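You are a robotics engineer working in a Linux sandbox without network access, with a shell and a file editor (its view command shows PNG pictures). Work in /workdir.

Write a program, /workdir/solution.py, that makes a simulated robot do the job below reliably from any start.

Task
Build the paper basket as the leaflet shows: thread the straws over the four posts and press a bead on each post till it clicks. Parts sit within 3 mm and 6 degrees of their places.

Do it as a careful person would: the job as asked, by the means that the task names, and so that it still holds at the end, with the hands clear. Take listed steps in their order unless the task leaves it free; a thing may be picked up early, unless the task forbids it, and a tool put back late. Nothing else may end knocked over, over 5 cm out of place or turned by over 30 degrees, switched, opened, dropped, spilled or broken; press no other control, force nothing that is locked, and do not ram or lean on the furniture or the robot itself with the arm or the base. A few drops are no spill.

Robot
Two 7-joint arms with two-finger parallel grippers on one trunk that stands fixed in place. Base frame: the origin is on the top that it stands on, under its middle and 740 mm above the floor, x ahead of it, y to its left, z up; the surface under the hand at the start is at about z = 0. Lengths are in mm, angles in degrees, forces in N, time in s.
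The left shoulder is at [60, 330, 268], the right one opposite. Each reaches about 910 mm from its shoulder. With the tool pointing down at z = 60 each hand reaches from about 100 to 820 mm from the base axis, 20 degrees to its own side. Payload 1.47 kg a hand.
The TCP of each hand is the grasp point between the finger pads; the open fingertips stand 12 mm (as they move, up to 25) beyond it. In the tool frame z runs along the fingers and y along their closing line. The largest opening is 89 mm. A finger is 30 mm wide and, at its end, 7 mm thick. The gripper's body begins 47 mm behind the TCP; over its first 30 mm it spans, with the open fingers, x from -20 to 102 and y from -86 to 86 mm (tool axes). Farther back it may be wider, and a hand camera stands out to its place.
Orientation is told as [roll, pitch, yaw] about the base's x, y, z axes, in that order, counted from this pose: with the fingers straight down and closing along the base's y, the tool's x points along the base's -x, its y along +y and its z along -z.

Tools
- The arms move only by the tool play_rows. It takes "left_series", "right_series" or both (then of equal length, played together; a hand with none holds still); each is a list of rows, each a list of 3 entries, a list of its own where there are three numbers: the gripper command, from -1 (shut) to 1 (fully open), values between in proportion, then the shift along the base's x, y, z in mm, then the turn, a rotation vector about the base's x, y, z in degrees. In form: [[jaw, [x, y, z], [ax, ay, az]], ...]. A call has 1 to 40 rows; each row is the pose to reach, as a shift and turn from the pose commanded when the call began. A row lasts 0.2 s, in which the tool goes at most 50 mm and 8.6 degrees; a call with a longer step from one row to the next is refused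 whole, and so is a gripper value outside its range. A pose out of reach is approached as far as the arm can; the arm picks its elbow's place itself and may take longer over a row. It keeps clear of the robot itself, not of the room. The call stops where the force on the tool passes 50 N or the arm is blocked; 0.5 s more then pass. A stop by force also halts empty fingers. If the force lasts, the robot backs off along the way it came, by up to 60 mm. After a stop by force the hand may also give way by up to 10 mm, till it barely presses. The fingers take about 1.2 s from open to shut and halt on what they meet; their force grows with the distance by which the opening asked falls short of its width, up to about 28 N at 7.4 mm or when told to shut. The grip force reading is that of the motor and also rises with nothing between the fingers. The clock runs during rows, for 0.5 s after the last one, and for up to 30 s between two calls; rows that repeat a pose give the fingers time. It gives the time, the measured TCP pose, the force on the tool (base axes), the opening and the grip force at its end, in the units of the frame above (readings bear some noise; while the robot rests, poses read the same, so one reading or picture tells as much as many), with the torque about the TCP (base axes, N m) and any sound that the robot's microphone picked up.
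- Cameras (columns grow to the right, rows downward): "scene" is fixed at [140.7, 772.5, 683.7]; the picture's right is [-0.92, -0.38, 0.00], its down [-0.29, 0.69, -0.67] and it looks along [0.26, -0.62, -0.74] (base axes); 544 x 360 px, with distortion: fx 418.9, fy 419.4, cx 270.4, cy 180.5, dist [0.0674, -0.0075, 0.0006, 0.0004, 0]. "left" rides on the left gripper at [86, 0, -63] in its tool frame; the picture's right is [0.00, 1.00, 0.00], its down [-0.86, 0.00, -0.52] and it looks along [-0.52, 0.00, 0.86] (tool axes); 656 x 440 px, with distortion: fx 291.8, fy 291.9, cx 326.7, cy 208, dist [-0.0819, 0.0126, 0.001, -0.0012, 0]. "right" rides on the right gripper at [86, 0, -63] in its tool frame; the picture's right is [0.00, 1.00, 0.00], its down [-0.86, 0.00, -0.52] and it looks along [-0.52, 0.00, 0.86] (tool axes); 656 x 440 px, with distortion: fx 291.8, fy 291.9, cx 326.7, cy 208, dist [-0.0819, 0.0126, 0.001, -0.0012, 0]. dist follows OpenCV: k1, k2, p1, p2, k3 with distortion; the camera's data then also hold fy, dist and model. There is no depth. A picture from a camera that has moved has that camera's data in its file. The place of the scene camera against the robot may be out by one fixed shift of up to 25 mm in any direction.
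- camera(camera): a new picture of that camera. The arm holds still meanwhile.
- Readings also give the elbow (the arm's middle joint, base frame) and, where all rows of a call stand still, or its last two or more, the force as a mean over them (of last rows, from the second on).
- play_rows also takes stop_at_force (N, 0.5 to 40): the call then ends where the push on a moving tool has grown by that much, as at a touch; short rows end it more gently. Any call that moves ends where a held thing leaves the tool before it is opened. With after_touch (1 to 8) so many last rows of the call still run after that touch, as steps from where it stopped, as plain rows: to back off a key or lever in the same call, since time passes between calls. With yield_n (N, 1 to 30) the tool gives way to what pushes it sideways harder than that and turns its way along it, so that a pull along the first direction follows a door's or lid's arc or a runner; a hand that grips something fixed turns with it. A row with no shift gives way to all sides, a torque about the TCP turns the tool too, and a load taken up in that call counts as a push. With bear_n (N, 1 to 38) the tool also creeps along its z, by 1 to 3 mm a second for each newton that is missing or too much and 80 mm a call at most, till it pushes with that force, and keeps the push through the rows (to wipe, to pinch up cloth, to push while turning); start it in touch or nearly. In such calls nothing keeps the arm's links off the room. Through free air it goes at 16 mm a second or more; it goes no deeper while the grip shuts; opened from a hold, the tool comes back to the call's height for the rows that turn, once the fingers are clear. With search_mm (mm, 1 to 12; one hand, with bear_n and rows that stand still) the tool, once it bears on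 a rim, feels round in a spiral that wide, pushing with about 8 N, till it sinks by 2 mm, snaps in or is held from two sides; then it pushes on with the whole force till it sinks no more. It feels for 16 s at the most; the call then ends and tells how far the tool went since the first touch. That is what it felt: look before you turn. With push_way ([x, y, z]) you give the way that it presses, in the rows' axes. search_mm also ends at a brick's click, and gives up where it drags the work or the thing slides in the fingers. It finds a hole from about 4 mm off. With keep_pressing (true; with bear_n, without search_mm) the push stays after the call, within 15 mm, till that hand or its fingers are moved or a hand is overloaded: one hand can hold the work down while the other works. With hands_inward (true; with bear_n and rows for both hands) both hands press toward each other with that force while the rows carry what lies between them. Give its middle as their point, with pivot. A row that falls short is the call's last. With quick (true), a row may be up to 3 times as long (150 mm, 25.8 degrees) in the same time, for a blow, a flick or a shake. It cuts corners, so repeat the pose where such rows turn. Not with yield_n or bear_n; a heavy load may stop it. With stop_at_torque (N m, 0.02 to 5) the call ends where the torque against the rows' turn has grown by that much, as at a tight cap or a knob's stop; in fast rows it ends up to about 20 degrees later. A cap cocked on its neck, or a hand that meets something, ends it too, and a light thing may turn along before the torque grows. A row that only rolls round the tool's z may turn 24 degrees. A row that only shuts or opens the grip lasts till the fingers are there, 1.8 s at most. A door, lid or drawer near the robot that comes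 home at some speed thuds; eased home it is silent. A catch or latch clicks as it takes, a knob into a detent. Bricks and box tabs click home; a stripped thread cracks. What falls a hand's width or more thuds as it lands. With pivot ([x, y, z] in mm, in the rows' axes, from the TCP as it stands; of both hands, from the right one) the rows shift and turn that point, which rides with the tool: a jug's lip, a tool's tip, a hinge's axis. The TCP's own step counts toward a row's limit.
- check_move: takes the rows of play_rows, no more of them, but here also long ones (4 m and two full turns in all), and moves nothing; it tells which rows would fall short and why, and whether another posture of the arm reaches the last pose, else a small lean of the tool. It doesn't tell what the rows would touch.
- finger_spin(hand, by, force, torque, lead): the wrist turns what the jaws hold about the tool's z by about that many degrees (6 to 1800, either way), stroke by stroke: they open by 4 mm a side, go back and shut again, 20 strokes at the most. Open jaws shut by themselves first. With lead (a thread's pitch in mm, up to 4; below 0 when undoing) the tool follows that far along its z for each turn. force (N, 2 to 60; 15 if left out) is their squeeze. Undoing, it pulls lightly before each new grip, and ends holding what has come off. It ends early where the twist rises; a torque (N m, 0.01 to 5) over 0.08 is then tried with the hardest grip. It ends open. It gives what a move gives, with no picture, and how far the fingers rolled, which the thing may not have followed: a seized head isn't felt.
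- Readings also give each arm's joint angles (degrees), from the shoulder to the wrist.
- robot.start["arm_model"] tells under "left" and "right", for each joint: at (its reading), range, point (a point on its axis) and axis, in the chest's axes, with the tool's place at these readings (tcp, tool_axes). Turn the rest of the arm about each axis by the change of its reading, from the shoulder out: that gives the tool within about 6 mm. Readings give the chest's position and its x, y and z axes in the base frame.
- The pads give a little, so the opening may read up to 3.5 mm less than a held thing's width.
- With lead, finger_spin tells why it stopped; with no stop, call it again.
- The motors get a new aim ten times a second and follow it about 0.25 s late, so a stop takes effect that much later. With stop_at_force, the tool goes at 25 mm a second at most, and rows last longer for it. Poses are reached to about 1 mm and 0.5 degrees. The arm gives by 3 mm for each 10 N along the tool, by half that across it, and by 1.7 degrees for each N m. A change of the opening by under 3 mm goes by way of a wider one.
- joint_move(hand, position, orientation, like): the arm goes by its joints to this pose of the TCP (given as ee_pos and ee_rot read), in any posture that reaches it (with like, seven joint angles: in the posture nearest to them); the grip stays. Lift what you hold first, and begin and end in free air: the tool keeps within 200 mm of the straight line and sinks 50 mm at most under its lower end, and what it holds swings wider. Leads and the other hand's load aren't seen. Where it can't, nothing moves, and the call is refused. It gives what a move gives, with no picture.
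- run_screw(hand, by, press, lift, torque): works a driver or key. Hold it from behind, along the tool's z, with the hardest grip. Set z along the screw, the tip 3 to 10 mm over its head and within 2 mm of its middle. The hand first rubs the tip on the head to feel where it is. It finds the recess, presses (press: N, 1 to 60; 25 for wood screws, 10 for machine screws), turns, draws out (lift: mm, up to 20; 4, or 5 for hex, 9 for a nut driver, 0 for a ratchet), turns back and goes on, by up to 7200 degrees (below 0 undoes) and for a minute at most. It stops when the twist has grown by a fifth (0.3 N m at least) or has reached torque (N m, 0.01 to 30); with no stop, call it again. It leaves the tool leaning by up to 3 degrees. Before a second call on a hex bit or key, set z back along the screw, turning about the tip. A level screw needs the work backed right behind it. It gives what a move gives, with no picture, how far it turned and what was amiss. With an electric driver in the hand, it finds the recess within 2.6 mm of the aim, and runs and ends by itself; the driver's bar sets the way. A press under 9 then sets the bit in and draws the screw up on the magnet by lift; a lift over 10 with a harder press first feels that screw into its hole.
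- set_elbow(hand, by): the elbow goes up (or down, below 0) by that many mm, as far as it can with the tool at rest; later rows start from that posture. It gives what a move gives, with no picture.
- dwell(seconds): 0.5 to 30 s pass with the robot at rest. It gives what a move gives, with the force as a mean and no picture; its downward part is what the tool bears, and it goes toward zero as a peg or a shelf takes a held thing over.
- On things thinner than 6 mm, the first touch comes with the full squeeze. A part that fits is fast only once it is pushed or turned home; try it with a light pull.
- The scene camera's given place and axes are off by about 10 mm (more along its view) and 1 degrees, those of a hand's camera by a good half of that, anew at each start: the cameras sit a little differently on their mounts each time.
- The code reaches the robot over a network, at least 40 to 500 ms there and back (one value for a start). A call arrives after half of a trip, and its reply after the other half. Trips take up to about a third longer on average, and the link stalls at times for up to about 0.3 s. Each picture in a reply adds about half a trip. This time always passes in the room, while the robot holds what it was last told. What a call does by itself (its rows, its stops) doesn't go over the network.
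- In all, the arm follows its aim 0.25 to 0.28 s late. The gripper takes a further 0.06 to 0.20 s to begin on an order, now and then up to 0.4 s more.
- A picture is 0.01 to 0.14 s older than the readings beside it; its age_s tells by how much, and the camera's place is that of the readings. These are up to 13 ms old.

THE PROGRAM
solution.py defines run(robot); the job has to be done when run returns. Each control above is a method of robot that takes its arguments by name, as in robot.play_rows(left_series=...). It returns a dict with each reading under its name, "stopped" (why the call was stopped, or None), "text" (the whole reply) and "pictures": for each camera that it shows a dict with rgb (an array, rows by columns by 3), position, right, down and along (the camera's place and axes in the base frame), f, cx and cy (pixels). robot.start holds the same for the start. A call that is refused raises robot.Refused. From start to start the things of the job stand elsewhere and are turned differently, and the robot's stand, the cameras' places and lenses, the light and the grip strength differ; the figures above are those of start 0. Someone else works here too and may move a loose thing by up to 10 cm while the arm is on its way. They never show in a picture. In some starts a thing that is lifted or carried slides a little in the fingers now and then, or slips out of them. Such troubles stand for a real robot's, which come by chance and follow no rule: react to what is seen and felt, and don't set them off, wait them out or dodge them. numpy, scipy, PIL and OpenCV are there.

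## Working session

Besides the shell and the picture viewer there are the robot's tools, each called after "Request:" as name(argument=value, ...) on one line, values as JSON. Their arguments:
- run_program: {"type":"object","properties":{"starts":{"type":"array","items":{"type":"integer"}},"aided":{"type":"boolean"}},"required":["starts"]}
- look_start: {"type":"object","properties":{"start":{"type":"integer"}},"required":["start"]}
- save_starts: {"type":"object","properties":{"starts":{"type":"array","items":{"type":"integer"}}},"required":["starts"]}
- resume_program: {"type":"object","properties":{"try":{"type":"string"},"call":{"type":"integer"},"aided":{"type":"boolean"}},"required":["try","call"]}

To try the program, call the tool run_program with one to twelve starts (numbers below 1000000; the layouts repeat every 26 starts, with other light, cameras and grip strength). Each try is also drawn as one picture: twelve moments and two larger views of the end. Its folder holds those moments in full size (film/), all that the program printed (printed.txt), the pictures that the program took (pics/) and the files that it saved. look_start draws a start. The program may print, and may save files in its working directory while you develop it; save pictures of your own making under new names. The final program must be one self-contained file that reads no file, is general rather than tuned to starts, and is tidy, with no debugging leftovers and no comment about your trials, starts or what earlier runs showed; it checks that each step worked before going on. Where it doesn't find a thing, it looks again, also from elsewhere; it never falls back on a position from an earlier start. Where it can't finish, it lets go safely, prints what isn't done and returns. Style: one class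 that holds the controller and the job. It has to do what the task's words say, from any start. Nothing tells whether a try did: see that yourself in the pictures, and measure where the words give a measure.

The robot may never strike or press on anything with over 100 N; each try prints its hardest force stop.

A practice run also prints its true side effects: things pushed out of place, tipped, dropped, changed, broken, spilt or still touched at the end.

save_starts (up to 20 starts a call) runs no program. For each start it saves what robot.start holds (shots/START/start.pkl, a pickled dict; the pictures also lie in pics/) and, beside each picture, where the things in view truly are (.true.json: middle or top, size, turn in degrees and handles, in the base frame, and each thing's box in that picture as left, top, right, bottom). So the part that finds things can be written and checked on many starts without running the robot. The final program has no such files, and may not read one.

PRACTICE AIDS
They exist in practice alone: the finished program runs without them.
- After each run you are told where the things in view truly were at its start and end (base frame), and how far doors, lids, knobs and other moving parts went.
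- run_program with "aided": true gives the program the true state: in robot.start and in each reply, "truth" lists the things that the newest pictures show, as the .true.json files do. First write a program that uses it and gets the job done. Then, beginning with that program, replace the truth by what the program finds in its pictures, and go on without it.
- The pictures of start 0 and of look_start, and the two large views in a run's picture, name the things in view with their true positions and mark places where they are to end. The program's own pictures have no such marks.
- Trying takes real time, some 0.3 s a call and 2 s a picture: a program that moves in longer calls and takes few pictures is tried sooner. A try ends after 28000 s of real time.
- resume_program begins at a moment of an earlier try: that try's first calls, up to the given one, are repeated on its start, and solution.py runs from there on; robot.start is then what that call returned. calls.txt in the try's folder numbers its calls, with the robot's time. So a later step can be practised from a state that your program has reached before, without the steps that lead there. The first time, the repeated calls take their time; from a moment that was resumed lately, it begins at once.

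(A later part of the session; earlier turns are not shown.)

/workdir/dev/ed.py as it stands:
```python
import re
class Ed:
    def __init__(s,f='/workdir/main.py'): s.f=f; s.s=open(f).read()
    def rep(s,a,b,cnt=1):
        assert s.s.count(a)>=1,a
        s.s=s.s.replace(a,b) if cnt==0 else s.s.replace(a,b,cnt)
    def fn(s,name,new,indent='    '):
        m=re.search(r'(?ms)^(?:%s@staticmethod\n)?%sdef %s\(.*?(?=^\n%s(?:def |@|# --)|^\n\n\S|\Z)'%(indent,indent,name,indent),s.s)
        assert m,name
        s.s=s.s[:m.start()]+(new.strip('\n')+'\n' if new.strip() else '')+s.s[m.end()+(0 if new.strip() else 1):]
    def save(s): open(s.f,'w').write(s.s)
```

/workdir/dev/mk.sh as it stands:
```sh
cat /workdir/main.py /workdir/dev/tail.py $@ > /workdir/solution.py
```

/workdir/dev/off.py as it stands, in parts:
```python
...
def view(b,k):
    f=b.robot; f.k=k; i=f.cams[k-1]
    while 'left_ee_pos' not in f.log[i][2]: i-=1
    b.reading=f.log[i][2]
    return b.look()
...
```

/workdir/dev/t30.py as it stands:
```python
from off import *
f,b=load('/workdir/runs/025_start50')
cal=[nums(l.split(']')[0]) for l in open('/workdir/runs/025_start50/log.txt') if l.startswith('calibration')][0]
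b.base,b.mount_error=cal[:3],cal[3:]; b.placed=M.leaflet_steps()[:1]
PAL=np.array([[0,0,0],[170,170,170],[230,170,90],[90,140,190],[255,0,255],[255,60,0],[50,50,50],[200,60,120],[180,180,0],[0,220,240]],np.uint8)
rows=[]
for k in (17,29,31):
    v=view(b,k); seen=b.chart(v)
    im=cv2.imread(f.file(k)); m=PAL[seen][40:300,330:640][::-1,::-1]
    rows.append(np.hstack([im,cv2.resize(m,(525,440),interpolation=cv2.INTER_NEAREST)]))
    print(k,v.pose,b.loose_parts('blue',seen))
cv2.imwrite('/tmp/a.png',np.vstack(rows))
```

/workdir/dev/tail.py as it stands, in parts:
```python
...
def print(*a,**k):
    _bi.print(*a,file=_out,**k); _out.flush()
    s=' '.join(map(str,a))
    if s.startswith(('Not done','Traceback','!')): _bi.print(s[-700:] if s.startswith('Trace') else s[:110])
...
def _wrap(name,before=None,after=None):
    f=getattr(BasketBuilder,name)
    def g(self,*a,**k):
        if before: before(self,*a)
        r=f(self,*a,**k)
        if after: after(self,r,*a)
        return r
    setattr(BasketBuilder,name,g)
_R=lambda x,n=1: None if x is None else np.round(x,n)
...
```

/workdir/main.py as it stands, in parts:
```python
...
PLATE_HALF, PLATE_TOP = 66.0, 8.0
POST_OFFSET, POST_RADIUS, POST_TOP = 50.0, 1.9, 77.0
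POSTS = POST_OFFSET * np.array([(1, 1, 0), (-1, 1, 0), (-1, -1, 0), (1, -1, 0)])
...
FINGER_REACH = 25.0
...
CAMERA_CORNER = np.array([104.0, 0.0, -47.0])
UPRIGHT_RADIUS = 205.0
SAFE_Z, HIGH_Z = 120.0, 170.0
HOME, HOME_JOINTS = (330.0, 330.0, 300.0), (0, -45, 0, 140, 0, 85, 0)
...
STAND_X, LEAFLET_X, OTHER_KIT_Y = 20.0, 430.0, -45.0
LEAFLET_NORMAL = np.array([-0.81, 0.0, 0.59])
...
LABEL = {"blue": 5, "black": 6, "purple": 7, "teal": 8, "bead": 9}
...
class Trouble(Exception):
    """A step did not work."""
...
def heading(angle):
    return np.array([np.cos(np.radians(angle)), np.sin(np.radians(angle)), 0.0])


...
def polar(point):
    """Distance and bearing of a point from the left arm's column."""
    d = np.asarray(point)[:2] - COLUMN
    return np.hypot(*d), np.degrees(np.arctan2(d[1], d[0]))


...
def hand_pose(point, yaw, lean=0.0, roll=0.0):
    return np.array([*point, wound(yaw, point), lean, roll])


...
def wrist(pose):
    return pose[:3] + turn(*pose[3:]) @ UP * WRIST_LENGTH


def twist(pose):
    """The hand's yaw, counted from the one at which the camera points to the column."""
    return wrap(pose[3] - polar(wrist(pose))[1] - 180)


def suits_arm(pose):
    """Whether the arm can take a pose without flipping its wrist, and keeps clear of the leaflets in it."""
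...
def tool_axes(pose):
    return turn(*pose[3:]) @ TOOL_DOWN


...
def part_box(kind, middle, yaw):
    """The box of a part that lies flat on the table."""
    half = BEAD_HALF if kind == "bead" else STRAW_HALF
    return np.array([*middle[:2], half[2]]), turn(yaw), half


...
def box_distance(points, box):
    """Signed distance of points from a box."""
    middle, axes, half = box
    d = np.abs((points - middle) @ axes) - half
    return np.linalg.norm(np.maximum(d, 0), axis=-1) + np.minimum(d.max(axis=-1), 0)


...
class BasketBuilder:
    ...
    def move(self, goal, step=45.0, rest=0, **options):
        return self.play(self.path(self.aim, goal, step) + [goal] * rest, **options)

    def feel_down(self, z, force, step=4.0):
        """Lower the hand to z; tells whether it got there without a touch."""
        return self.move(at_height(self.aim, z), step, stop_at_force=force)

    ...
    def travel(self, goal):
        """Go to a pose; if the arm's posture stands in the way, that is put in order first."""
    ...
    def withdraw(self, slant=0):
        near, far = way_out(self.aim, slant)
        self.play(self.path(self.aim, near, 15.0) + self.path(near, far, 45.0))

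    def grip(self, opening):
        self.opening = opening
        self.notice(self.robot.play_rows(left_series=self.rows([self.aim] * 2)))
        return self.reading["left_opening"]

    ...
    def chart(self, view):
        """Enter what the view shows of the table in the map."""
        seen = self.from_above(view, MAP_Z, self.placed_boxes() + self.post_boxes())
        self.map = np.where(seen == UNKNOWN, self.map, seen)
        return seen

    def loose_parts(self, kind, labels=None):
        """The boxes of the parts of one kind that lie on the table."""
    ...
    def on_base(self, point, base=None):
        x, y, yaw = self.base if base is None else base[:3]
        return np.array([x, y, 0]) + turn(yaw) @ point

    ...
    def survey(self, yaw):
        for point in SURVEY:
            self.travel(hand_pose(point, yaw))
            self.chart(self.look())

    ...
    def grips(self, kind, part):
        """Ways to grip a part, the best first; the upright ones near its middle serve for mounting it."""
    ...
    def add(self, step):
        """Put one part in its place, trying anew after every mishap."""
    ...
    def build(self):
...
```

Request:
run_program(starts=[50], aided=true)

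```text
start 50: the program ran to its end; ended at 46 s after 154 calls; force stops 0; side effects: none; picture: runs/026_start50/film.png
truly, at the start (base frame, mm): basket base middle [335.0, 232.0, 38.0], turned -80.0 degrees; blue straw middle [330.0, 70.0, 6.0], turned -90.0 degrees; blue straw middle [185.0, 344.0, 6.0], turned -94.0 degrees; black straw middle [362.0, 412.0, 6.0], turned -86.0 degrees; black straw middle [118.0, 157.0, 6.0], turned -121.0 degrees; purple straw middle [238.0, 477.0, 6.0], turned -99.0 degrees; purple straw middle [412.0, 61.0, 6.0], turned -88.0 degrees; black straw middle [275.0, 49.0, 6.0], turned -69.0 degrees; black straw middle [282.0, 430.0, 6.0], turned -89.0 degrees; teal straw middle [421.0, 456.0, 6.0], turned -111.0 degrees; teal straw middle [364.0, 68.0, 6.0], turned -91.0 degrees; wooden bead middle [229.0, 330.0, 8.0], turned -10.0 degrees; wooden bead middle [271.0, 337.0, 8.0], turned -13.0 degrees; wooden bead middle [218.0, 234.0, 8.0], turned -21.0 degrees; wooden bead middle [211.0, 157.0, 8.0], turned 18.0 degrees; bearing block middle [473.0, -85.0, 14.0], turned -83.0 degrees
truly, at the end (base frame, mm): basket base middle [335.0, 232.0, 38.0], turned -80.0 degrees; blue straw middle [330.0, 70.0, 6.0], turned -90.0 degrees; blue straw middle [185.0, 344.0, 6.0], turned -94.0 degrees; black straw middle [362.0, 412.0, 6.0], turned -86.0 degrees; black straw middle [118.0, 157.0, 6.0], turned -121.0 degrees; purple straw middle [238.0, 477.0, 6.0], turned -99.0 degrees; purple straw middle [412.0, 61.0, 6.0], turned -88.0 degrees; black straw middle [275.0, 49.0, 6.0], turned -69.0 degrees; black straw middle [282.0, 430.0, 6.0], turned -89.0 degrees; teal straw middle [421.0, 456.0,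 6.0], turned -111.0 degrees; teal straw middle [364.0, 68.0, 6.0], turned -91.0 degrees; wooden bead middle [229.0, 330.0, 8.0], turned -10.0 degrees; wooden bead middle [271.0, 337.0, 8.0], turned -13.0 degrees; wooden bead middle [218.0, 234.0, 8.0], turned -21.0 degrees; wooden bead middle [211.0, 157.0, 8.0], turned 18.0 degrees; leaflet middle [584.0, 251.0, 133.0], turned -92.0 degrees
straw 0 62 1 50 |35 ~B20   ~B17   |50 B39    B37    |62 B30    B29   
straw 0 62 1 58 |35 ~B8    ~B8    |50 B29    B27    |62 B22    B21   
straw 0 62 -1 50 |35 ~B18   ~B16   |50 B5     B3     |62 B30    B27   
straw 0 62 -1 58 |35 ~B9    ~B8    |50 B30    B30    |62 B20    B18   
straw -45 62 1 50 |35 ~B26   ~B23   |50 B17    B19    |62 B40    B40   
straw -45 62 1 58 |35 ~B22   ~B19   |50 B8     B8     |62 B33    B31   
straw -45 62 -1 50 |35 ~B18   ~B9    |50 B19    B9     |62 B36    B12   
straw -45 62 -1 58 |35 ~B9    ~B42   |50 B25    B39    |62 B37    B18   
straw 20 62 1 50 |35 ~B19   ~B13   |50 B32    B30    |62 B23    B21   
straw 20 62 1 58 |35 ~B9    ~B40   |50 B23    B21    |62 B14    B12   
straw 20 62 -1 50 |35 ~B23   ~B20   |50 B11    B11    |62 B36    B34   
straw 20 62 -1 58 |35 ~B17   ~B16   |50 B35    B34    |62 B26    B24   
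straw 0 80 1 50 |35 ~B41   ~B4    |50 B24    B24    |62 B18    B18   
straw 0 80 1 58 |35 ~B29   B30    |50 B14    B15    |62 B11    B10   
straw 0 80 -1 50 |35 ~B15   ~B4    |50 B26    B27    |62 B16    B16   
straw 0 80 -1 58 |35 ~B32   B33    |50 B17    B17    |62 B7     B7    
bead 0 65 |35 ~B41   ~B15   ~B42   |50 ~B15   ~B3    ~B30   |62 ~B38   ~B27   ~B13  
bead 0 80 |35 ~B5    ~B33   ~B24   |50 ~B30   ~B19   B12    |62 ~B21   ~B10   ~B36  
bead 0 95 |35 ~B23   ~B8    ~B4    |50 ~B10   ~ok    B28    |62 ~B4    ~ok    B19   
bead -50 65 |35 ~B28   ~B16   ~B40   |50 ~B8    ~B33   ~B31   |62 ~B32   ~B21   ~B15  
bead -50 80 |35 ~B7    ~B34   ~B22   |50 ~B25   ~B14   B9     |62 ~B14   ~B5    ~B34  
bead -50 95 |35 ~B24   ~B7    ~B37   |50 ~B6    ~ok    B20    |62 ~ok    ~ok    B12
```

```bash
cd /workdir/dev; cat >> t30.py <<'EOF'
for k in (17,29,31):
    v=view(b,k); seen=b.chart(v)
    mask=(seen==M.LABEL['blue']); mask=cv2.morphologyEx(mask.astype(np.uint8),cv2.MORPH_OPEN,np.ones((3,3),np.uint8)); mask=cv2.morphologyEx(mask,cv2.MORPH_CLOSE,np.ones((7,7),np.uint8))
    c=b.cells[mask>0]; c=c[c[:,0]<200]; ax=np.linalg.eigh(np.cov(c.T))[1][:,1]
    print(k,len(c),np.ptp(np.percentile(c@ax,[1,99])),np.ptp(c@ax),np.degrees(np.arctan2(ax[1],ax[0])))
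EOF
python3 t30.py | tail -3
```

```text
17 1208 126.09777614491566 129.62026452138906 74.86723054593867
29 1265 125.7452212326769 130.50658059338167 74.97795307420928
31 1108 124.62231082795768 128.1119371050102 75.25626997207863
```

```bash
cd /workdir/dev; cat > e35.py <<'EOF'
from ed import Ed
e=Ed()
e.rep('''        A straw is pushed aslant at one end, so that this end swings out; a bead in a corner is drawn under the tips.
''','''        A straw is pushed lengthwise, so that one end comes free; a bead in a corner is drawn along under the tips.
''')
e.rep('yield hand_pose(start, yaw + flip), 30 * heading(yaw), (abs(aside) - lag) / 4','yield hand_pose(start, yaw + flip), 25 * heading(yaw), (abs(aside) - lag) / 4')
e.rep('''                lag, aside = (11, 12.5) if quarter % 180 else (19, 4.5)
''','''                lag, aside = (12, 13) if quarter % 180 else (20, 6)
''')
e.rep('''yield hand_pose(start, yaw + quarter), 30 * heading(yaw + 36 * side), 0''','''yield hand_pose(start, yaw + quarter), 65 * heading(yaw), np.linalg.norm(middle + 65 * heading(yaw) - HOME) / 5''')
e.rep('if suits_arm(pose) and for_hand > -1.5:','if suits_arm(pose):')
e.rep('''        count, groups, stats, _ = cv2.connectedComponentsWithStats(
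            cv2.morphologyEx(mask, cv2.MORPH_CLOSE, np.ones((7, 7), np.uint8)))
        patches = [self.cells[groups == group] for group in range(1, count) if stats[group, cv2.CC_STAT_AREA] > 150]
        parts_in = beads_in if kind == "bead" else straws_in
        return [part_box(kind, middle, yaw) for patch in patches for middle, yaw in parts_in(patch) if middle[0] > STAND_X]
''','''        mask = cv2.morphologyEx(mask, cv2.MORPH_CLOSE, np.ones((7, 7), np.uint8))
        cells, parts_in = self.cells[mask > 0], beads_in if kind == "bead" else straws_in
        for bridge in (1, 17):
            groups = cv2.connectedComponents(cv2.dilate(mask, np.ones((bridge, bridge), np.uint8)))[1][mask > 0]
            patches = [cells[groups == group] for group in np.flatnonzero(np.bincount(groups) > 150)]
            parts = [part_box(kind, middle, yaw) for patch in patches for middle, yaw in parts_in(patch) if middle[0] > STAND_X]
            if parts:
                break
        return parts
''')
e.rep('''"""The boxes of the parts of one kind that lie on the table."""''','''"""The boxes of the parts of one kind that lie on the table; failing whole ones, those that show with a gap."""''')
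e.rep('''(0, 25, -25, 50, -50)''','''(0, 25, -25, 50, -50, 60, -60)''')
e.rep('''product(((0, 0), (20, 0), (35, 1), (35, 0), (50, 1), (50, 0)), shifts):''','''product(((0, 0), (20, 0), (35, 1), (35, 0), (50, 1), (50, 0), (62, 1)), shifts):''')
e.rep('''            if lean and shift and kind == "bead":
''','''            if kind == "bead" and shift and (lean == 20 or lean and shift < 0):
''')
e.save()
EOF
python3 e35.py; cd ..; python3 -c "import main"; cd dev; python3 t30.py | cut -c1-100 | head -8; sed -n '/def grips/,/def find/p' ../main.py
```

```text
17 [289.4 429.2 219.9 -90.3  -0.1   0.2] [(array([130.37, 354.63,   5.5 ]), array([[ 0.26, -0.97,  0
       [ 0.97,  0.26,  0.  ],
       [ 0.  ,  0.  ,  1.  ]]), array([64. ,  6.5,  5.5]))]
29 [289.5 429.7 219.9 -90.1   0.    0.2] [(array([130.72, 355.12,   5.5 ]), array([[ 0.26, -0.97,  0
       [ 0.97,  0.26,  0.  ],
       [ 0.  ,  0.  ,  1.  ]]), array([64. ,  6.5,  5.5]))]
31 [157.2 451.5 120.2  74.9  35.1  -0.3] [(array([129.78, 354.3 ,   5.5 ]), array([[ 0.25, -0.97,  0
       [ 0.97,  0.25,  0.  ],
    def grips(self, kind, part):
        """Ways to grip a part, the best first; the upright ones near its middle serve for mounting it."""
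        obstacles = self.obstacles(part)
        shifts = (-6, 0, 9) if kind == "bead" else (0, 25, -25, 50, -50, 60, -60)
        ways = []
        for (lean, slant), shift in product(((0, 0), (20, 0), (35, 1), (35, 0), (50, 1), (50, 0), (62, 1)), shifts):
            if ways and min(way.cost for way in ways) < 20:
                break
            if kind == "bead" and shift and (lean == 20 or lean and shift < 0):
                continue
            for yaw, cost in self.grip_yaws(kind, part):
                pose = self.grip_pose(part, yaw, lean, shift)
                if not suits_arm(pose):
                    continue
                cost += (40 * (lean != 0 or abs(shift) > 10) + lean / 5 + abs(shift) / 20 - 3 * slant
                         + max(0, 235 - polar(wrist(pose))[0]) / 3 * (lean != 0)
                         + max(0, abs(twist(pose)) - 125) / 3 + abs(pose[3] - self.aim[3]) / 90 + 25 * self.misses(pose))
                for play in (13, 8):
                    way = SimpleNamespace(pose=pose, opening=2 * part[2][1] + play, shift=shift, slant=slant)
                    way.room = self.room_for(way, part, obstacles)
                    way.cost = cost + 8 * max(0, 3 - way.room) + 13 - play
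                    ways.append(way)
                    if way.room > 3:
                        break
        return sorted(ways, key=lambda way: way.cost)

    def choose_grip(self, kind, part):
        joints = self.reading["left_joint angles"]
        ways = self.grips(kind, part)[:30]
        for reset in (abs(joints[2]) > 65 or joints[5] < 0, True):
            if reset:
                self.reset_posture()
            for way in filter(self.in_reach, ways):
                return way
        self.missed.append(self.grip_pose(part, 0, 0, 0))
        raise Trouble(f"a {kind} part lies out of reach")

    def find(self, kind, goal):
```

```bash
cd /workdir/dev; cat > e36.py <<'EOF'
from ed import Ed
e=Ed()
e.rep('''            if kind == "bead" and shift and (lean == 20 or lean and shift < 0):
                continue
''','''            if kind == "bead" and lean * shift < 0:
                continue
            awkward = lean > 50 or abs(shift) > 50 or (kind == "bead" and lean * shift > 0)
''')
e.rep('''                cost += (40 * (lean != 0 or abs(shift) > 10) + lean / 5 + abs(shift) / 20 - 3 * slant
                         + max(0, 235 - polar(wrist(pose))[0]) / 3 * (lean != 0)
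''','''                cost += (40 * (lean != 0 or abs(shift) > 10) + 12 * awkward + lean / 5 + abs(shift) / 20 - 3 * slant
                         + max(0, 235 - polar(wrist(pose))[0]) / 3 * (lean != 0) + 2 * max(0, 110 - polar(pose)[0])
''')
e.rep('self.grips(kind, part)[:30]','self.grips(kind, part)[:40]')
e.fn('find','''
    def find(self, kind, goal):
        """The box of the part that was let go last, else of the handiest; the table is searched if the map has no good one."""
        def misses(part):
            return sum(box_distance(pose[:3], part) < 30 for pose in self.missed)

        def handiness(part):
            if self.left_at is not None:
                return -np.linalg.norm(part[0][:2] - self.left_at) - 100 * misses(part)
            return min(polar(part[0])[0], 260) - np.linalg.norm(part[0][:2] - goal[:2]) / 5 - 100 * misses(part)

        parts = self.loose_parts(kind)
        for yaw in (-90, -270, -180):
            if all(misses(part) > 2 for part in parts):
                self.survey(yaw)
                parts = self.loose_parts(kind)
        if not parts:
            raise Trouble(f"no {kind} part is to be seen")
        return max(parts, key=handiness)
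''')
e.save()
EOF
python3 e36.py; cd ..; python3 -c "import main"; sh dev/mk.sh dev/x5.py
```

```text
(no output)
```

Request:
run_program(starts=[46,48,49,50], aided=true)

```text
start 46: the program ran to its end; ended at 1737 s after 724 calls; force stops 0; side effects: none; picture: runs/027_start46/film.png
truly, at the start (base frame, mm): basket base middle [339.0, 229.0, 38.0], turned -79.0 degrees; blue straw middle [311.0, 72.0, 6.0], turned -86.0 degrees; blue straw middle [178.0, 292.0, 6.0], turned -80.0 degrees; black straw middle [364.0, 422.0, 6.0], turned -87.0 degrees; black straw middle [178.0, 36.0, 6.0], turned -69.0 degrees; purple straw middle [258.0, 394.0, 6.0], turned -89.0 degrees; purple straw middle [402.0, 46.0, 6.0], turned -95.0 degrees; black straw middle [251.0, 65.0, 6.0], turned -100.0 degrees; black straw middle [295.0, 424.0, 6.0], turned -83.0 degrees; teal straw middle [405.0, 411.0, 6.0], turned -88.0 degrees; teal straw middle [354.0, 69.0, 6.0], turned -83.0 degrees; wooden bead middle [224.0, 340.0, 8.0], turned 13.0 degrees; wooden bead middle [229.0, 267.0, 8.0], turned -6.0 degrees; wooden bead middle [232.0, 205.0, 8.0], turned 1.0 degrees; wooden bead middle [206.0, 153.0, 8.0], turned 2.0 degrees; bearing block middle [473.0, -85.0, 14.0], turned -83.0 degrees
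truly, at the end (base frame, mm): basket base middle [340.0, 233.0, 38.0], turned -79.0 degrees; blue straw middle [389.0, 243.0, 14.0], turned -79.0 degrees; blue straw middle [292.0, 223.0, 14.0], turned -79.0 degrees; black straw middle [331.0, 281.0, 25.0], turned 11.0 degrees; black straw middle [350.0, 184.0, 47.0], turned 11.0 degrees; purple straw middle [292.0, 222.0, 36.0], turned 101.0 degrees; purple straw middle [389.0, 242.0, 36.0], turned -79.0 degrees; black straw middle [350.0, 184.0, 25.0], turned 11.0 degrees; black straw middle [330.0, 281.0, 47.0], turned -169.0 degrees; teal straw middle [290.0, 222.0, 58.0], turned -79.0 degrees; teal straw middle [389.0, 242.0, 58.0], turned -78.0 degrees; wooden bead middle [301.0, 174.0, 71.0], turned 11.0 degrees; wooden bead middle [281.0, 272.0, 71.0], turned -169.0 degrees; wooden bead middle [379.0, 292.0, 71.0], turned -104.0 degrees; wooden bead middle [399.0, 193.0, 71.0], turned -169.0 degrees; leaflet middle [560.0, 194.0, 133.0], turned -93.0 degrees
! part 1: DROP [353.8 156.5]
! part 1: dropped
! RAKE blue [356.9 156.7   4.8]
! part 1: the fingers missed a blue part
! part 3: DROP [388.1  49. ]
! part 3: dropped
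! RAKE black [388.5  48.1   5.5]
! part 3: the fingers missed a black part
! part 6: DROP [413.9 244.5]
! part 6: dropped
! RAKE black [413.2 242.9   1.2]
! part 6: the fingers missed a black part
! part 10: DROP [302.1 253.5]
! part 10: dropped
! part 12: DROP [380.3 202.1]
! part 12: dropped
! RAKE bead [375.7 196.   10.8]
! part 12: the fingers missed a bead part
! RAKE bead [374.7 197.9  10.5]
! part 12: the fingers missed a bead part
! RAKE bead [374.5 197.9  11. ]
! RAKE bead [374.7 197.9  11.1]
! RAKE bead [374.6 198.3  11.5]
! RAKE bead [359.1 213.4  16.1]
! RAKE bead [334.2 208.2  15.8]

start 48: the program ran to its end; ended at 2020 s after 845 calls; force stops 0; side effects: none; picture: runs/027_start48/film.png
truly, at the start (base frame, mm): basket base middle [385.0, 232.0, 38.0], turned -84.0 degrees; blue straw middle [313.0, 34.0, 6.0], turned -93.0 degrees; blue straw middle [261.0, 454.0, 6.0], turned -89.0 degrees; black straw middle [367.0, 415.0, 6.0], turned -99.0 degrees; black straw middle [143.0, 166.0, 6.0], turned -78.0 degrees; purple straw middle [177.0, 397.0, 6.0], turned -59.0 degrees; purple straw middle [422.0, 64.0, 6.0], turned -97.0 degrees; black straw middle [231.0, 81.0, 6.0], turned -115.0 degrees; black straw middle [313.0, 437.0, 6.0], turned -105.0 degrees; teal straw middle [428.0, 403.0, 6.0], turned -98.0 degrees; teal straw middle [372.0, 35.0, 6.0], turned -91.0 degrees; wooden bead middle [263.0, 292.0, 8.0], turned -19.0 degrees; wooden bead middle [257.0, 349.0, 8.0], turned -18.0 degrees; wooden bead middle [218.0, 272.0, 8.0], turned -9.0 degrees; wooden bead middle [201.0, 229.0, 8.0], turned -10.0 degrees; leaflet middle [588.0, 196.0, 133.0], turned -95.0 degrees
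truly, at the end (base frame, mm): basket base middle [384.0, 261.0, 38.0], turned -82.0 degrees; blue straw middle [433.0, 267.0, 14.0], turned -82.0 degrees; blue straw middle [335.0, 255.0, 14.0], turned 98.0 degrees; black straw middle [377.0, 311.0, 25.0], turned -172.0 degrees; black straw middle [390.0, 211.0, 47.0], turned 7.0 degrees; purple straw middle [335.0, 254.0, 36.0], turned -82.0 degrees; purple straw middle [433.0, 267.0, 36.0], turned -83.0 degrees; black straw middle [390.0, 211.0, 25.0], turned 7.0 degrees; black straw middle [377.0, 311.0, 47.0], turned 8.0 degrees; teal straw middle [433.0, 267.0, 58.0], turned -82.0 degrees; teal straw middle [334.0, 254.0, 58.0], turned -82.0 degrees; wooden bead middle [440.0, 218.0, 71.0], turned 143.0 degrees; wooden bead middle [427.0, 317.0, 71.0], turned 41.0 degrees; wooden bead middle [328.0, 304.0, 71.0], turned 52.0 degrees; wooden bead middle [341.0, 204.0, 71.0], turned -117.0 degrees; drive roller middle [272.0, -120.0, 21.0], turned 180.0 degrees
! part 1: DROP [392.3 158.8]
! part 1: dropped
! RAKE blue [395.2 158.8   4.8]
! part 1: the fingers missed a blue part
! part 3: DROP [407.2  64.6]
! part 3: dropped
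! RAKE black [406.   60.5   5.5]
! part 3: the fingers missed a black part
! part 5: the fingers missed a purple part
! part 6: DROP [460.6 257.8]
! part 6: dropped
! RAKE black [460.7 256.6   1.1]
! part 6: the fingers missed a black part
! part 10: DROP [428.8 216.7]
! part 10: dropped
! RAKE bead [430.9 220.9  11.2]
! part 10: the fingers missed a bead part
! RAKE bead [430.5 220.7  11.1]
! part 10: the fingers missed a bead part
! RAKE bead [404.2 218.   15.5]
! part 12: DROP [352.3 272.9]
! part 12: dropped
! RAKE bead [349.8 274.1  10.5]
! part 12: the fingers missed a bead part
! RAKE bead [346.5 294.4  11.7]
! part 12: the fingers missed a bead part
! RAKE bead [344.6 293.2  11.2]
! RAKE bead [357.4 295.5  10.9]
! RAKE bead [357.1 294.9  10.4]
! RAKE bead [372.9 295.6  15.2]
! RAKE bead [372.4 295.   15.5]
! RAKE bead [375.1 281.6  15. ]
! RAKE bead [380.2 281.6  15. ]

start 49: the program ran to its end; ended at 1663 s after 762 calls; force stops 0; side effects: none; picture: runs/027_start49/film.png
truly, at the start (base frame, mm): basket base middle [356.0, 241.0, 38.0], turned -104.0 degrees; blue straw middle [318.0, 57.0, 6.0], turned -86.0 degrees; blue straw middle [163.0, 394.0, 6.0], turned -92.0 degrees; black straw middle [364.0, 430.0, 6.0], turned -91.0 degrees; black straw middle [168.0, 102.0, 6.0], turned -103.0 degrees; purple straw middle [234.0, 395.0, 6.0], turned -125.0 degrees; purple straw middle [409.0, 66.0, 6.0], turned -95.0 degrees; black straw middle [247.0, 78.0, 6.0], turned -104.0 degrees; black straw middle [316.0, 419.0, 6.0], turned -86.0 degrees; teal straw middle [430.0, 453.0, 6.0], turned -119.0 degrees; teal straw middle [361.0, 64.0, 6.0], turned -94.0 degrees; wooden bead middle [173.0, 233.0, 8.0], turned 13.0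 degrees; wooden bead middle [247.0, 275.0, 8.0], turned 13.0 degrees; wooden bead middle [226.0, 205.0, 8.0], turned -11.0 degrees; wooden bead middle [184.0, 290.0, 8.0], turned 32.0 degrees; bearing block middle [408.0, -90.0, 14.0], turned -96.0 degrees
truly, at the end (base frame, mm): basket base middle [357.0, 240.0, 38.0], turned -103.0 degrees; blue straw middle [405.0, 229.0, 14.0], turned -103.0 degrees; blue straw middle [458.0, 139.0, 6.0], turned -14.0 degrees; black straw middle [364.0, 430.0, 6.0], turned -91.0 degrees; black straw middle [168.0, 102.0, 6.0], turned -103.0 degrees; purple straw middle [234.0, 395.0, 6.0], turned -125.0 degrees; purple straw middle [409.0, 66.0, 6.0], turned -95.0 degrees; black straw middle [247.0, 78.0, 6.0], turned -104.0 degrees; black straw middle [316.0, 419.0, 6.0], turned -86.0 degrees; teal straw middle [430.0, 453.0, 6.0], turned -119.0 degrees; teal straw middle [361.0, 64.0, 6.0], turned -94.0 degrees; wooden bead middle [173.0, 233.0, 8.0], turned 13.0 degrees; wooden bead middle [247.0, 275.0, 8.0], turned 13.0 degrees; wooden bead middle [226.0, 205.0, 8.0], turned -11.0 degrees; wooden bead middle [184.0, 290.0, 8.0], turned 32.0 degrees; leaflet middle [624.0, 231.0, 133.0], turned -93.0 degrees
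! part 1: DROP [339.6 169. ]
! part 1: dropped
! RAKE blue [340.3 169.3   5.8]
! part 1: the fingers missed a blue part
! RAKE blue [399.3 154.5   4.9]
! part 1: the fingers missed a blue part
! part 1: a blue part lies out of reach
! part 1: a blue part lies out of reach
! part 1: a blue part lies out of reach
Not done: a blue part lies out of reach. Still to be mounted: blue, black, black, purple, purple, black, black

start 50: the program ran to its end; ended at 2889 s after 1062 calls; force stops 0; side effects: none; picture: runs/027_start50/film.png
truly, at the start (base frame, mm): basket base middle [335.0, 232.0, 38.0], turned -80.0 degrees; blue straw middle [330.0, 70.0, 6.0], turned -90.0 degrees; blue straw middle [185.0, 344.0, 6.0], turned -94.0 degrees; black straw middle [362.0, 412.0, 6.0], turned -86.0 degrees; black straw middle [118.0, 157.0, 6.0], turned -121.0 degrees; purple straw middle [238.0, 477.0, 6.0], turned -99.0 degrees; purple straw middle [412.0, 61.0, 6.0], turned -88.0 degrees; black straw middle [275.0, 49.0, 6.0], turned -69.0 degrees; black straw middle [282.0, 430.0, 6.0], turned -89.0 degrees; teal straw middle [421.0, 456.0, 6.0], turned -111.0 degrees; teal straw middle [364.0, 68.0, 6.0], turned -91.0 degrees; wooden bead middle [229.0, 330.0, 8.0], turned -10.0 degrees; wooden bead middle [271.0, 337.0, 8.0], turned -13.0 degrees; wooden bead middle [218.0, 234.0, 8.0], turned -21.0 degrees; wooden bead middle [211.0, 157.0, 8.0], turned 18.0 degrees; bearing block middle [473.0, -85.0, 14.0], turned -83.0 degrees
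truly, at the end (base frame, mm): basket base middle [351.0, 261.0, 38.0], turned -79.0 degrees; blue straw middle [401.0, 271.0, 14.0], turned -79.0 degrees; blue straw middle [303.0, 252.0, 14.0], turned -79.0 degrees; black straw middle [343.0, 311.0, 25.0], turned 11.0 degrees; black straw middle [361.0, 213.0, 47.0], turned 11.0 degrees; purple straw middle [303.0, 252.0, 36.0], turned 101.0 degrees; purple straw middle [401.0, 270.0, 36.0], turned -80.0 degrees; black straw middle [361.0, 212.0, 25.0], turned 10.0 degrees; black straw middle [343.0, 310.0, 47.0], turned 11.0 degrees; teal straw middle [303.0, 253.0, 58.0], turned 101.0 degrees; teal straw middle [401.0, 271.0, 58.0], turned -80.0 degrees; wooden bead middle [229.0, 330.0, 8.0], turned -10.0 degrees; wooden bead middle [391.0, 320.0, 71.0], turned -44.0 degrees; wooden bead middle [380.0, 304.0, 16.0], turned -79.0 degrees; wooden bead middle [410.0, 221.0, 71.0], turned 87.0 degrees; leaflet middle [584.0, 251.0, 133.0], turned -92.0 degrees
! part 1: DROP [348.1 160.4]
! part 1: dropped
! RAKE blue [349.6 161.3   5.7]
! part 1: the fingers missed a blue part
! part 3: DROP [397.3  62.6]
! part 3: dropped
! RAKE black [398.2  61.    5.5]
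! part 3: the fingers missed a black part
! part 6: a part slipped out of the fingers
! part 6: DROP [406.3 256.6]
! part 6: dropped
! RAKE black [405.9 255.7   1. ]
! part 6: the fingers missed a black part
! part 6: a part slipped out of the fingers
! part 10: DROP [356.3 277.1]
! part 10: dropped
! RAKE bead [359.4 274.1  10.4]
! part 10: the fingers missed a bead part
! RAKE bead [332.1 264.3  16.3]
! part 10: the fingers missed a bead part
! part 12: the fingers missed a bead part
! part 12: DROP [356.3 277.3]
! part 12: dropped
! RAKE bead [357.2 281.7  10.7]
! part 12: the fingers missed a bead part
! RAKE bead [331.  272.9  14.6]
! RAKE bead [350.6 281.9  11.3]
! RAKE bead [350.5 282.3  10.4]
! RAKE bead [350.4 282.7  10.8]
! RAKE bead [372.2 287.4  12.1]
! RAKE bead [372.4 287.   12. ]
! RAKE bead [372.4 287.3  11.6]
! RAKE bead [372.3 287.2  11.1]
! RAKE bead [368.4 287.8  11.7]
! RAKE bead [368.5 287.9  11.1]
! RAKE bead [368.7 287.9  11. ]
! RAKE bead [369.1 287.7  12.1]
! RAKE bead [343.4 281.7  15.3]
! RAKE bead [364.5 287.6  11.2]
! RAKE bead [364.  288.8  11. ]
! RAKE bead [364.4 287.3  10.7]
! RAKE bead [366.3 287.3  11.4]
! RAKE bead [366.  287.7  10.4]
! RAKE bead [366.  287.7  10.7]
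! RAKE bead [381.5 305.1  11.9]
! RAKE bead [382.3 304.5  12.1]
! RAKE bead [382.2 305.2  12.1]
! part 12: the fingers missed a bead part
Not done: the fingers missed a bead part. Still to be mounted: bead, bead.
```

```bash
cd /workdir/dev; cat > e37.py <<'EOF'
from ed import Ed
e=Ed()
e.rep('''def suits_arm(pose):''','''def leaflet_gap(pose):
    """How far the wrist and the camera stay from the nearest place that a leaflet may have."""
    points = np.array([wrist(pose), pose[:3] + tool_axes(pose) @ CAMERA_CORNER])
    return np.min((points - [LEAFLET_X, 0, 0]) @ LEAFLET_NORMAL - [60, 0])


def suits_arm(pose):''')
e.rep('''    gaps = (np.array([place, pose[:3] + tool_axes(pose) @ CAMERA_CORNER]) - [LEAFLET_X, 0, 0]) @ LEAFLET_NORMAL
    return radius >= UPRIGHT_RADIUS - 15 * pose[4:].any() and abs(twist(pose)) <= 165 and outward < 0.17 and all(gaps > [30, 0])
''','''    return (radius >= UPRIGHT_RADIUS - 15 * pose[4:].any() and abs(twist(pose)) <= 165 and outward < 0.17
            and leaflet_gap(pose) > -45)
''')
e.rep('''"""Whether the arm can take a pose without flipping its wrist, and keeps clear of the leaflets in it."""''','''"""Whether the arm can take a pose without flipping its wrist or reaching deep among the leaflets."""''')
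e.rep('''                         + max(0, abs(twist(pose)) - 125) / 3 + abs(pose[3] - self.aim[3]) / 90 + 25 * self.misses(pose))
''','''                         + max(0, abs(twist(pose)) - 125) / 3 + abs(pose[3] - self.aim[3]) / 90
                         + 2 * max(0, -leaflet_gap(pose)) + 25 * self.misses(pose))
''')
e.rep('''                choices.append((cost + 25 * self.misses(pose) - 10 * min(2, for_hand) - for_part, pose, shift))
''','''                cost += 25 * self.misses(pose) - 10 * min(2, for_hand) - for_part - 2 * min(0, leaflet_gap(pose))
                choices.append((cost, pose, shift))
''')
e.rep('''            if suits_arm(way.pose) and (twist(start) * twist(way.pose) > 0 or start[4] < 16):''','''            if suits_arm(way.pose) and leaflet_gap(way.pose) > 0 and (twist(start) * twist(way.pose) > 0 or start[4] < 16):''')
e.rep('''            middle = points.mean(axis=0)
            if kind == "bead":
''','''            middle = points.mean(axis=0)
            rest = half[2] + PLATE_TOP * (box_distance(middle * [1, 1, 0], plate) <= 0)
            if middle[2] < rest:
                points = points[np.argsort(np.abs(points[:, 2] - rest))[:len(points) // 3]]
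                middle = np.array([*points.mean(axis=0)[:2], rest])
            if kind == "bead":
''')
e.save()
EOF
python3 e37.py; cd ..; python3 -c "import main"
cat > dev/x7.py <<'EOF'
# move and turn the base on purpose, as the other worker might, at a random moment
def _main(rec):
    b=BasketBuilder(rec); rng=np.random.default_rng(int(abs(rec.start['left_ee_pos'][0]*1000+rec.start['left_ee_pos'][1]*10))+SEED)
    when=int(rng.choice(WHEN)); add=b.add; done=[]
    def a(step):
        if len(b.placed)==when and not done:
            done.append(1); r,bear=polar(b.base)
            post=b.on_base(POSTS[rng.integers(4)]); post=max((b.on_base(p) for p in POSTS),key=lambda p:polar(p)[0])
            d=rng.uniform(55,85)*heading(bear+180+rng.uniform(-35,35)); tw=rng.uniform(-15,15)
            b.opening=32.0; b.travel(hand_pose((*post[:2],SAFE_Z),bear-180)); b.feel_down(POST_TOP-11+FINGER_REACH,4); b.grip(0.0)
            b.move(b.aim+[*d,tw,0,0],5.0); b.grip(32.0); b.withdraw(); b.opening=26.0
            print('! part %d: BASE MOVED'%when,_R(d),_R(tw))
        return add(step)
    b.add=a
    b.build()
_wrap('draw_base_out',lambda b: polar(b.base)[0]<255 and print('! draw',_R(b.base),_R(polar(b.base)[0])))
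SEED=0; WHEN=[0,3,7,10]
EOF
sh dev/mk.sh dev/x7.py
```

```text
(no output)
```

Request:
run_program(starts=[51,52,53,54,55], aided=true)

```text
start 51: the program ran to its end; ended at 663 s after 322 calls; force stops 0; side effects: none; picture: runs/028_start51/film.png
truly, at the start (base frame, mm): basket base middle [346.0, 251.0, 38.0], turned -91.0 degrees; blue straw middle [310.0, 89.0, 6.0], turned -94.0 degrees; blue straw middle [272.0, 443.0, 6.0], turned -91.0 degrees; black straw middle [358.0, 408.0, 6.0], turned -90.0 degrees; black straw middle [122.0, 102.0, 6.0], turned -120.0 degrees; purple straw middle [177.0, 394.0, 6.0], turned -86.0 degrees; purple straw middle [406.0, 53.0, 6.0], turned -84.0 degrees; black straw middle [252.0, 57.0, 6.0], turned -83.0 degrees; black straw middle [313.0, 399.0, 6.0], turned -83.0 degrees; teal straw middle [407.0, 429.0, 6.0], turned -93.0 degrees; teal straw middle [350.0, 35.0, 6.0], turned -95.0 degrees; wooden bead middle [171.0, 215.0, 8.0], turned -4.0 degrees; wooden bead middle [350.0, 137.0, 8.0], turned -1.0 degrees; wooden bead middle [222.0, 220.0, 8.0], turned -29.0 degrees; wooden bead middle [243.0, 262.0, 8.0], turned -25.0 degrees; leaflet middle [569.0, 173.0, 133.0], turned -81.0 degrees
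truly, at the end (base frame, mm): basket base middle [325.0, 297.0, 38.0], turned -81.0 degrees; blue straw middle [374.0, 305.0, 14.0], turned -81.0 degrees; blue straw middle [276.0, 289.0, 14.0], turned -81.0 degrees; black straw middle [333.0, 248.0, 25.0], turned -172.0 degrees; black straw middle [333.0, 247.0, 47.0], turned 8.0 degrees; purple straw middle [275.0, 288.0, 36.0], turned -81.0 degrees; purple straw middle [375.0, 305.0, 36.0], turned -81.0 degrees; black straw middle [317.0, 346.0, 47.0], turned 9.0 degrees; black straw middle [317.0, 346.0, 25.0], turned 9.0 degrees; teal straw middle [375.0, 304.0, 58.0], turned -81.0 degrees; teal straw middle [276.0, 289.0, 58.0], turned -81.0 degrees; wooden bead middle [268.0, 339.0, 71.0], turned -171.0 degrees; wooden bead middle [382.0, 255.0, 71.0], turned 10.0 degrees; wooden bead middle [367.0, 354.0, 71.0], turned -160.0 degrees; wooden bead middle [283.0, 240.0, 71.0], turned 34.0 degrees; leaflet middle [569.0, 173.0, 133.0], turned -81.0 degrees
! part 0: BASE MOVED [-54.3  53.2   0. ] 4.9
! part 12: the fingers missed a bead part
! draw [297.6 306.5 -88.1] 238.8

start 52: the program ran to its end; ended at 1110 s after 458 calls; force stops 1, the hardest at 50 N; side effects: none; picture: runs/028_start52/film.png
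truly, at the start (base frame, mm): basket base middle [323.0, 231.0, 38.0], turned -97.0 degrees; blue straw middle [316.0, 59.0, 6.0], turned -88.0 degrees; blue straw middle [275.0, 414.0, 6.0], turned -97.0 degrees; black straw middle [354.0, 390.0, 6.0], turned -90.0 degrees; black straw middle [160.0, 154.0, 6.0], turned -66.0 degrees; purple straw middle [190.0, 444.0, 6.0], turned -119.0 degrees; purple straw middle [410.0, 78.0, 6.0], turned -90.0 degrees; black straw middle [253.0, 39.0, 6.0], turned -91.0 degrees; black straw middle [317.0, 411.0, 6.0], turned -89.0 degrees; teal straw middle [391.0, 414.0, 6.0], turned -89.0 degrees; teal straw middle [368.0, 65.0, 6.0], turned -90.0 degrees; wooden bead middle [169.0, 280.0, 8.0], turned -31.0 degrees; wooden bead middle [221.0, 297.0, 8.0], turned 23.0 degrees; wooden bead middle [224.0, 219.0, 8.0], turned 7.0 degrees; wooden bead middle [223.0, 138.0, 8.0], turned -30.0 degrees; bearing block middle [473.0, -85.0, 14.0], turned -83.0 degrees
truly, at the end (base frame, mm): basket base middle [311.0, 229.0, 38.0], turned -88.0 degrees; blue straw middle [360.0, 231.0, 14.0], turned -88.0 degrees; blue straw middle [260.0, 227.0, 14.0], turned -88.0 degrees; black straw middle [308.0, 279.0, 25.0], turned 2.0 degrees; black straw middle [312.0, 180.0, 47.0], turned 2.0 degrees; purple straw middle [260.0, 228.0, 36.0], turned -88.0 degrees; purple straw middle [360.0, 231.0, 36.0], turned -88.0 degrees; black straw middle [312.0, 180.0, 25.0], turned 2.0 degrees; black straw middle [309.0, 279.0, 47.0], turned -178.0 degrees; teal straw middle [260.0, 228.0, 58.0], turned -88.0 degrees; teal straw middle [360.0, 231.0, 58.0], turned -88.0 degrees; wooden bead middle [262.0, 178.0, 71.0], turned -106.0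 degrees; wooden bead middle [259.0, 278.0, 71.0], turned 4.0 degrees; wooden bead middle [362.0, 181.0, 71.0], turned 23.0 degrees; wooden bead middle [359.0, 281.0, 71.0], turned -179.0 degrees; leaflet middle [565.0, 289.0, 133.0], turned -100.0 degrees
! part 10: BASE MOVED [-57.1  21.3   0. ] 12.4
! part 10: the base stands too near the arm
! draw [260.7 248.5 -88.8] 216.6
! part 10: the fingers missed a bead part
! part 10: the fingers missed a bead part
! part 12: the fingers missed a bead part
! part 12: the fingers missed a bead part

start 53: the program ran to its end; ended at 679 s after 325 calls; force stops 0; side effects: none; picture: runs/028_start53/film.png
truly, at the start (base frame, mm): basket base middle [351.0, 224.0, 38.0], turned -89.0 degrees; blue straw middle [324.0, 40.0, 6.0], turned -93.0 degrees; blue straw middle [277.0, 435.0, 6.0], turned -86.0 degrees; black straw middle [370.0, 408.0, 6.0], turned -84.0 degrees; black straw middle [151.0, 141.0, 6.0], turned -111.0 degrees; purple straw middle [185.0, 447.0, 6.0], turned -74.0 degrees; purple straw middle [438.0, 43.0, 6.0], turned -106.0 degrees; black straw middle [248.0, 35.0, 6.0], turned -83.0 degrees; black straw middle [320.0, 420.0, 6.0], turned -90.0 degrees; teal straw middle [433.0, 447.0, 6.0], turned -78.0 degrees; teal straw middle [379.0, 40.0, 6.0], turned -79.0 degrees; wooden bead middle [199.0, 301.0, 8.0], turned 16.0 degrees; wooden bead middle [234.0, 323.0, 8.0], turned 2.0 degrees; wooden bead middle [288.0, 325.0, 8.0], turned 27.0 degrees; wooden bead middle [225.0, 262.0, 8.0], turned 11.0 degrees; bearing block middle [473.0, -85.0, 14.0], turned -83.0 degrees
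truly, at the end (base frame, mm): basket base middle [330.0, 288.0, 38.0], turned -89.0 degrees; blue straw middle [380.0, 289.0, 14.0], turned -89.0 degrees; blue straw middle [281.0, 286.0, 14.0], turned -89.0 degrees; black straw middle [329.0, 337.0, 25.0], turned 1.0 degrees; black straw middle [332.0, 239.0, 47.0], turned 1.0 degrees; purple straw middle [280.0, 287.0, 36.0], turned -88.0 degrees; purple straw middle [380.0, 288.0, 36.0], turned -89.0 degrees; black straw middle [331.0, 238.0, 25.0], turned 1.0 degrees; black straw middle [329.0, 337.0, 47.0], turned 1.0 degrees; teal straw middle [380.0, 290.0, 58.0], turned -89.0 degrees; teal straw middle [281.0, 287.0, 58.0], turned -88.0 degrees; wooden bead middle [281.0, 237.0, 71.0], turned 15.0 degrees; wooden bead middle [279.0, 337.0, 71.0], turned 1.0 degrees; wooden bead middle [381.0, 239.0, 71.0], turned -15.0 degrees; wooden bead middle [379.0, 339.0, 71.0], turned -134.0 degrees; leaflet middle [586.0, 292.0, 133.0], turned -87.0 degrees
! part 3: BASE MOVED [-48.6  67.9   0. ] -0.7
! part 3: the base stands too near the arm
! draw [304.2 295.5 -90.7] 246.6

start 54: the program ran to its end; ended at 721 s after 304 calls; force stops 0; side effects: none; picture: runs/028_start54/film.png
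truly, at the start (base frame, mm): basket base middle [327.0, 247.0, 38.0], turned -92.0 degrees; blue straw middle [316.0, 31.0, 6.0], turned -78.0 degrees; blue straw middle [259.0, 420.0, 6.0], turned -87.0 degrees; black straw middle [365.0, 427.0, 6.0], turned -90.0 degrees; black straw middle [177.0, 50.0, 6.0], turned -84.0 degrees; purple straw middle [195.0, 398.0, 6.0], turned -122.0 degrees; purple straw middle [435.0, 41.0, 6.0], turned -82.0 degrees; black straw middle [237.0, 49.0, 6.0], turned -96.0 degrees; black straw middle [310.0, 448.0, 6.0], turned -72.0 degrees; teal straw middle [428.0, 453.0, 6.0], turned -101.0 degrees; teal straw middle [391.0, 80.0, 6.0], turned -88.0 degrees; wooden bead middle [232.0, 309.0, 8.0], turned 22.0 degrees; wooden bead middle [319.0, 153.0, 8.0], turned -8.0 degrees; wooden bead middle [185.0, 240.0, 8.0], turned -19.0 degrees; wooden bead middle [215.0, 200.0, 8.0], turned 19.0 degrees; bearing block middle [408.0, -90.0, 14.0], turned -96.0 degrees
truly, at the end (base frame, mm): basket base middle [325.0, 269.0, 38.0], turned -79.0 degrees; blue straw middle [374.0, 280.0, 14.0], turned -79.0 degrees; blue straw middle [276.0, 260.0, 14.0], turned -79.0 degrees; black straw middle [316.0, 318.0, 25.0], turned 11.0 degrees; black straw middle [334.0, 221.0, 47.0], turned 11.0 degrees; purple straw middle [276.0, 260.0, 36.0], turned -79.0 degrees; purple straw middle [374.0, 280.0, 36.0], turned -79.0 degrees; black straw middle [335.0, 221.0, 25.0], turned 11.0 degrees; black straw middle [316.0, 318.0, 47.0], turned -168.0 degrees; teal straw middle [276.0, 260.0, 58.0], turned -79.0 degrees; teal straw middle [374.0, 279.0, 58.0], turned -79.0 degrees; wooden bead middle [286.0, 211.0, 71.0], turned 57.0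 degrees; wooden bead middle [384.0, 230.0, 71.0], turned 11.0 degrees; wooden bead middle [266.0, 309.0, 71.0], turned 146.0 degrees; wooden bead middle [364.0, 328.0, 71.0], turned -34.0 degrees; leaflet middle [593.0, 224.0, 133.0], turned -89.0 degrees
! part 10: BASE MOVED [-35.2  42.7   0. ] 14.9
! part 10: the base stands too near the arm
! draw [281.6 279.1 -79.5] 227.3

start 55: the program ran to its end; ended at 1241 s after 501 calls; force stops 0; side effects: none; picture: runs/028_start55/film.png
truly, at the start (base frame, mm): basket base middle [385.0, 242.0, 38.0], turned -108.0 degrees; blue straw middle [311.0, 43.0, 6.0], turned -84.0 degrees; blue straw middle [152.0, 305.0, 6.0], turned -83.0 degrees; black straw middle [379.0, 433.0, 6.0], turned -92.0 degrees; black straw middle [192.0, 78.0, 6.0], turned -121.0 degrees; purple straw middle [261.0, 463.0, 6.0], turned -77.0 degrees; purple straw middle [479.0, 52.0, 6.0], turned -81.0 degrees; black straw middle [256.0, 62.0, 6.0], turned -91.0 degrees; black straw middle [318.0, 405.0, 6.0], turned -103.0 degrees; teal straw middle [468.0, 432.0, 6.0], turned -114.0 degrees; teal straw middle [400.0, 35.0, 6.0], turned -90.0 degrees; wooden bead middle [259.0, 230.0, 8.0], turned 20.0 degrees; wooden bead middle [255.0, 311.0, 8.0], turned 14.0 degrees; wooden bead middle [265.0, 192.0, 8.0], turned -23.0 degrees; wooden bead middle [202.0, 227.0, 8.0], turned 5.0 degrees; bearing block middle [473.0, -85.0, 14.0], turned -83.0 degrees
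truly, at the end (base frame, mm): basket base middle [336.0, 222.0, 38.0], turned -91.0 degrees; blue straw middle [385.0, 221.0, 14.0], turned -91.0 degrees; blue straw middle [286.0, 223.0, 14.0], turned -91.0 degrees; black straw middle [337.0, 272.0, 47.0], turned 179.0 degrees; black straw middle [336.0, 172.0, 47.0], turned 179.0 degrees; purple straw middle [287.0, 223.0, 36.0], turned -91.0 degrees; purple straw middle [386.0, 222.0, 36.0], turned -91.0 degrees; black straw middle [335.0, 172.0, 25.0], turned -1.0 degrees; black straw middle [337.0, 272.0, 25.0], turned 0.0 degrees; teal straw middle [386.0, 221.0, 58.0], turned -91.0 degrees; teal straw middle [287.0, 222.0, 58.0], turned -91.0 degrees; wooden bead middle [287.0, 272.0, 71.0], turned -121.0 degrees; wooden bead middle [286.0, 172.0, 71.0], turned -60.0 degrees; wooden bead middle [385.0, 171.0, 71.0], turned 180.0 degrees; wooden bead middle [387.0, 271.0, 71.0], turned 89.0 degrees; leaflet middle [616.0, 219.0, 133.0], turned -91.0 degrees
! part 3: BASE MOVED [-75.   28.2   0. ] -1.9
! part 11: the fingers missed a bead part
! part 12: the fingers missed a bead part
! part 12: the fingers missed a bead part
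! part 13: the fingers missed a bead part
! part 13: the fingers missed a bead part
```

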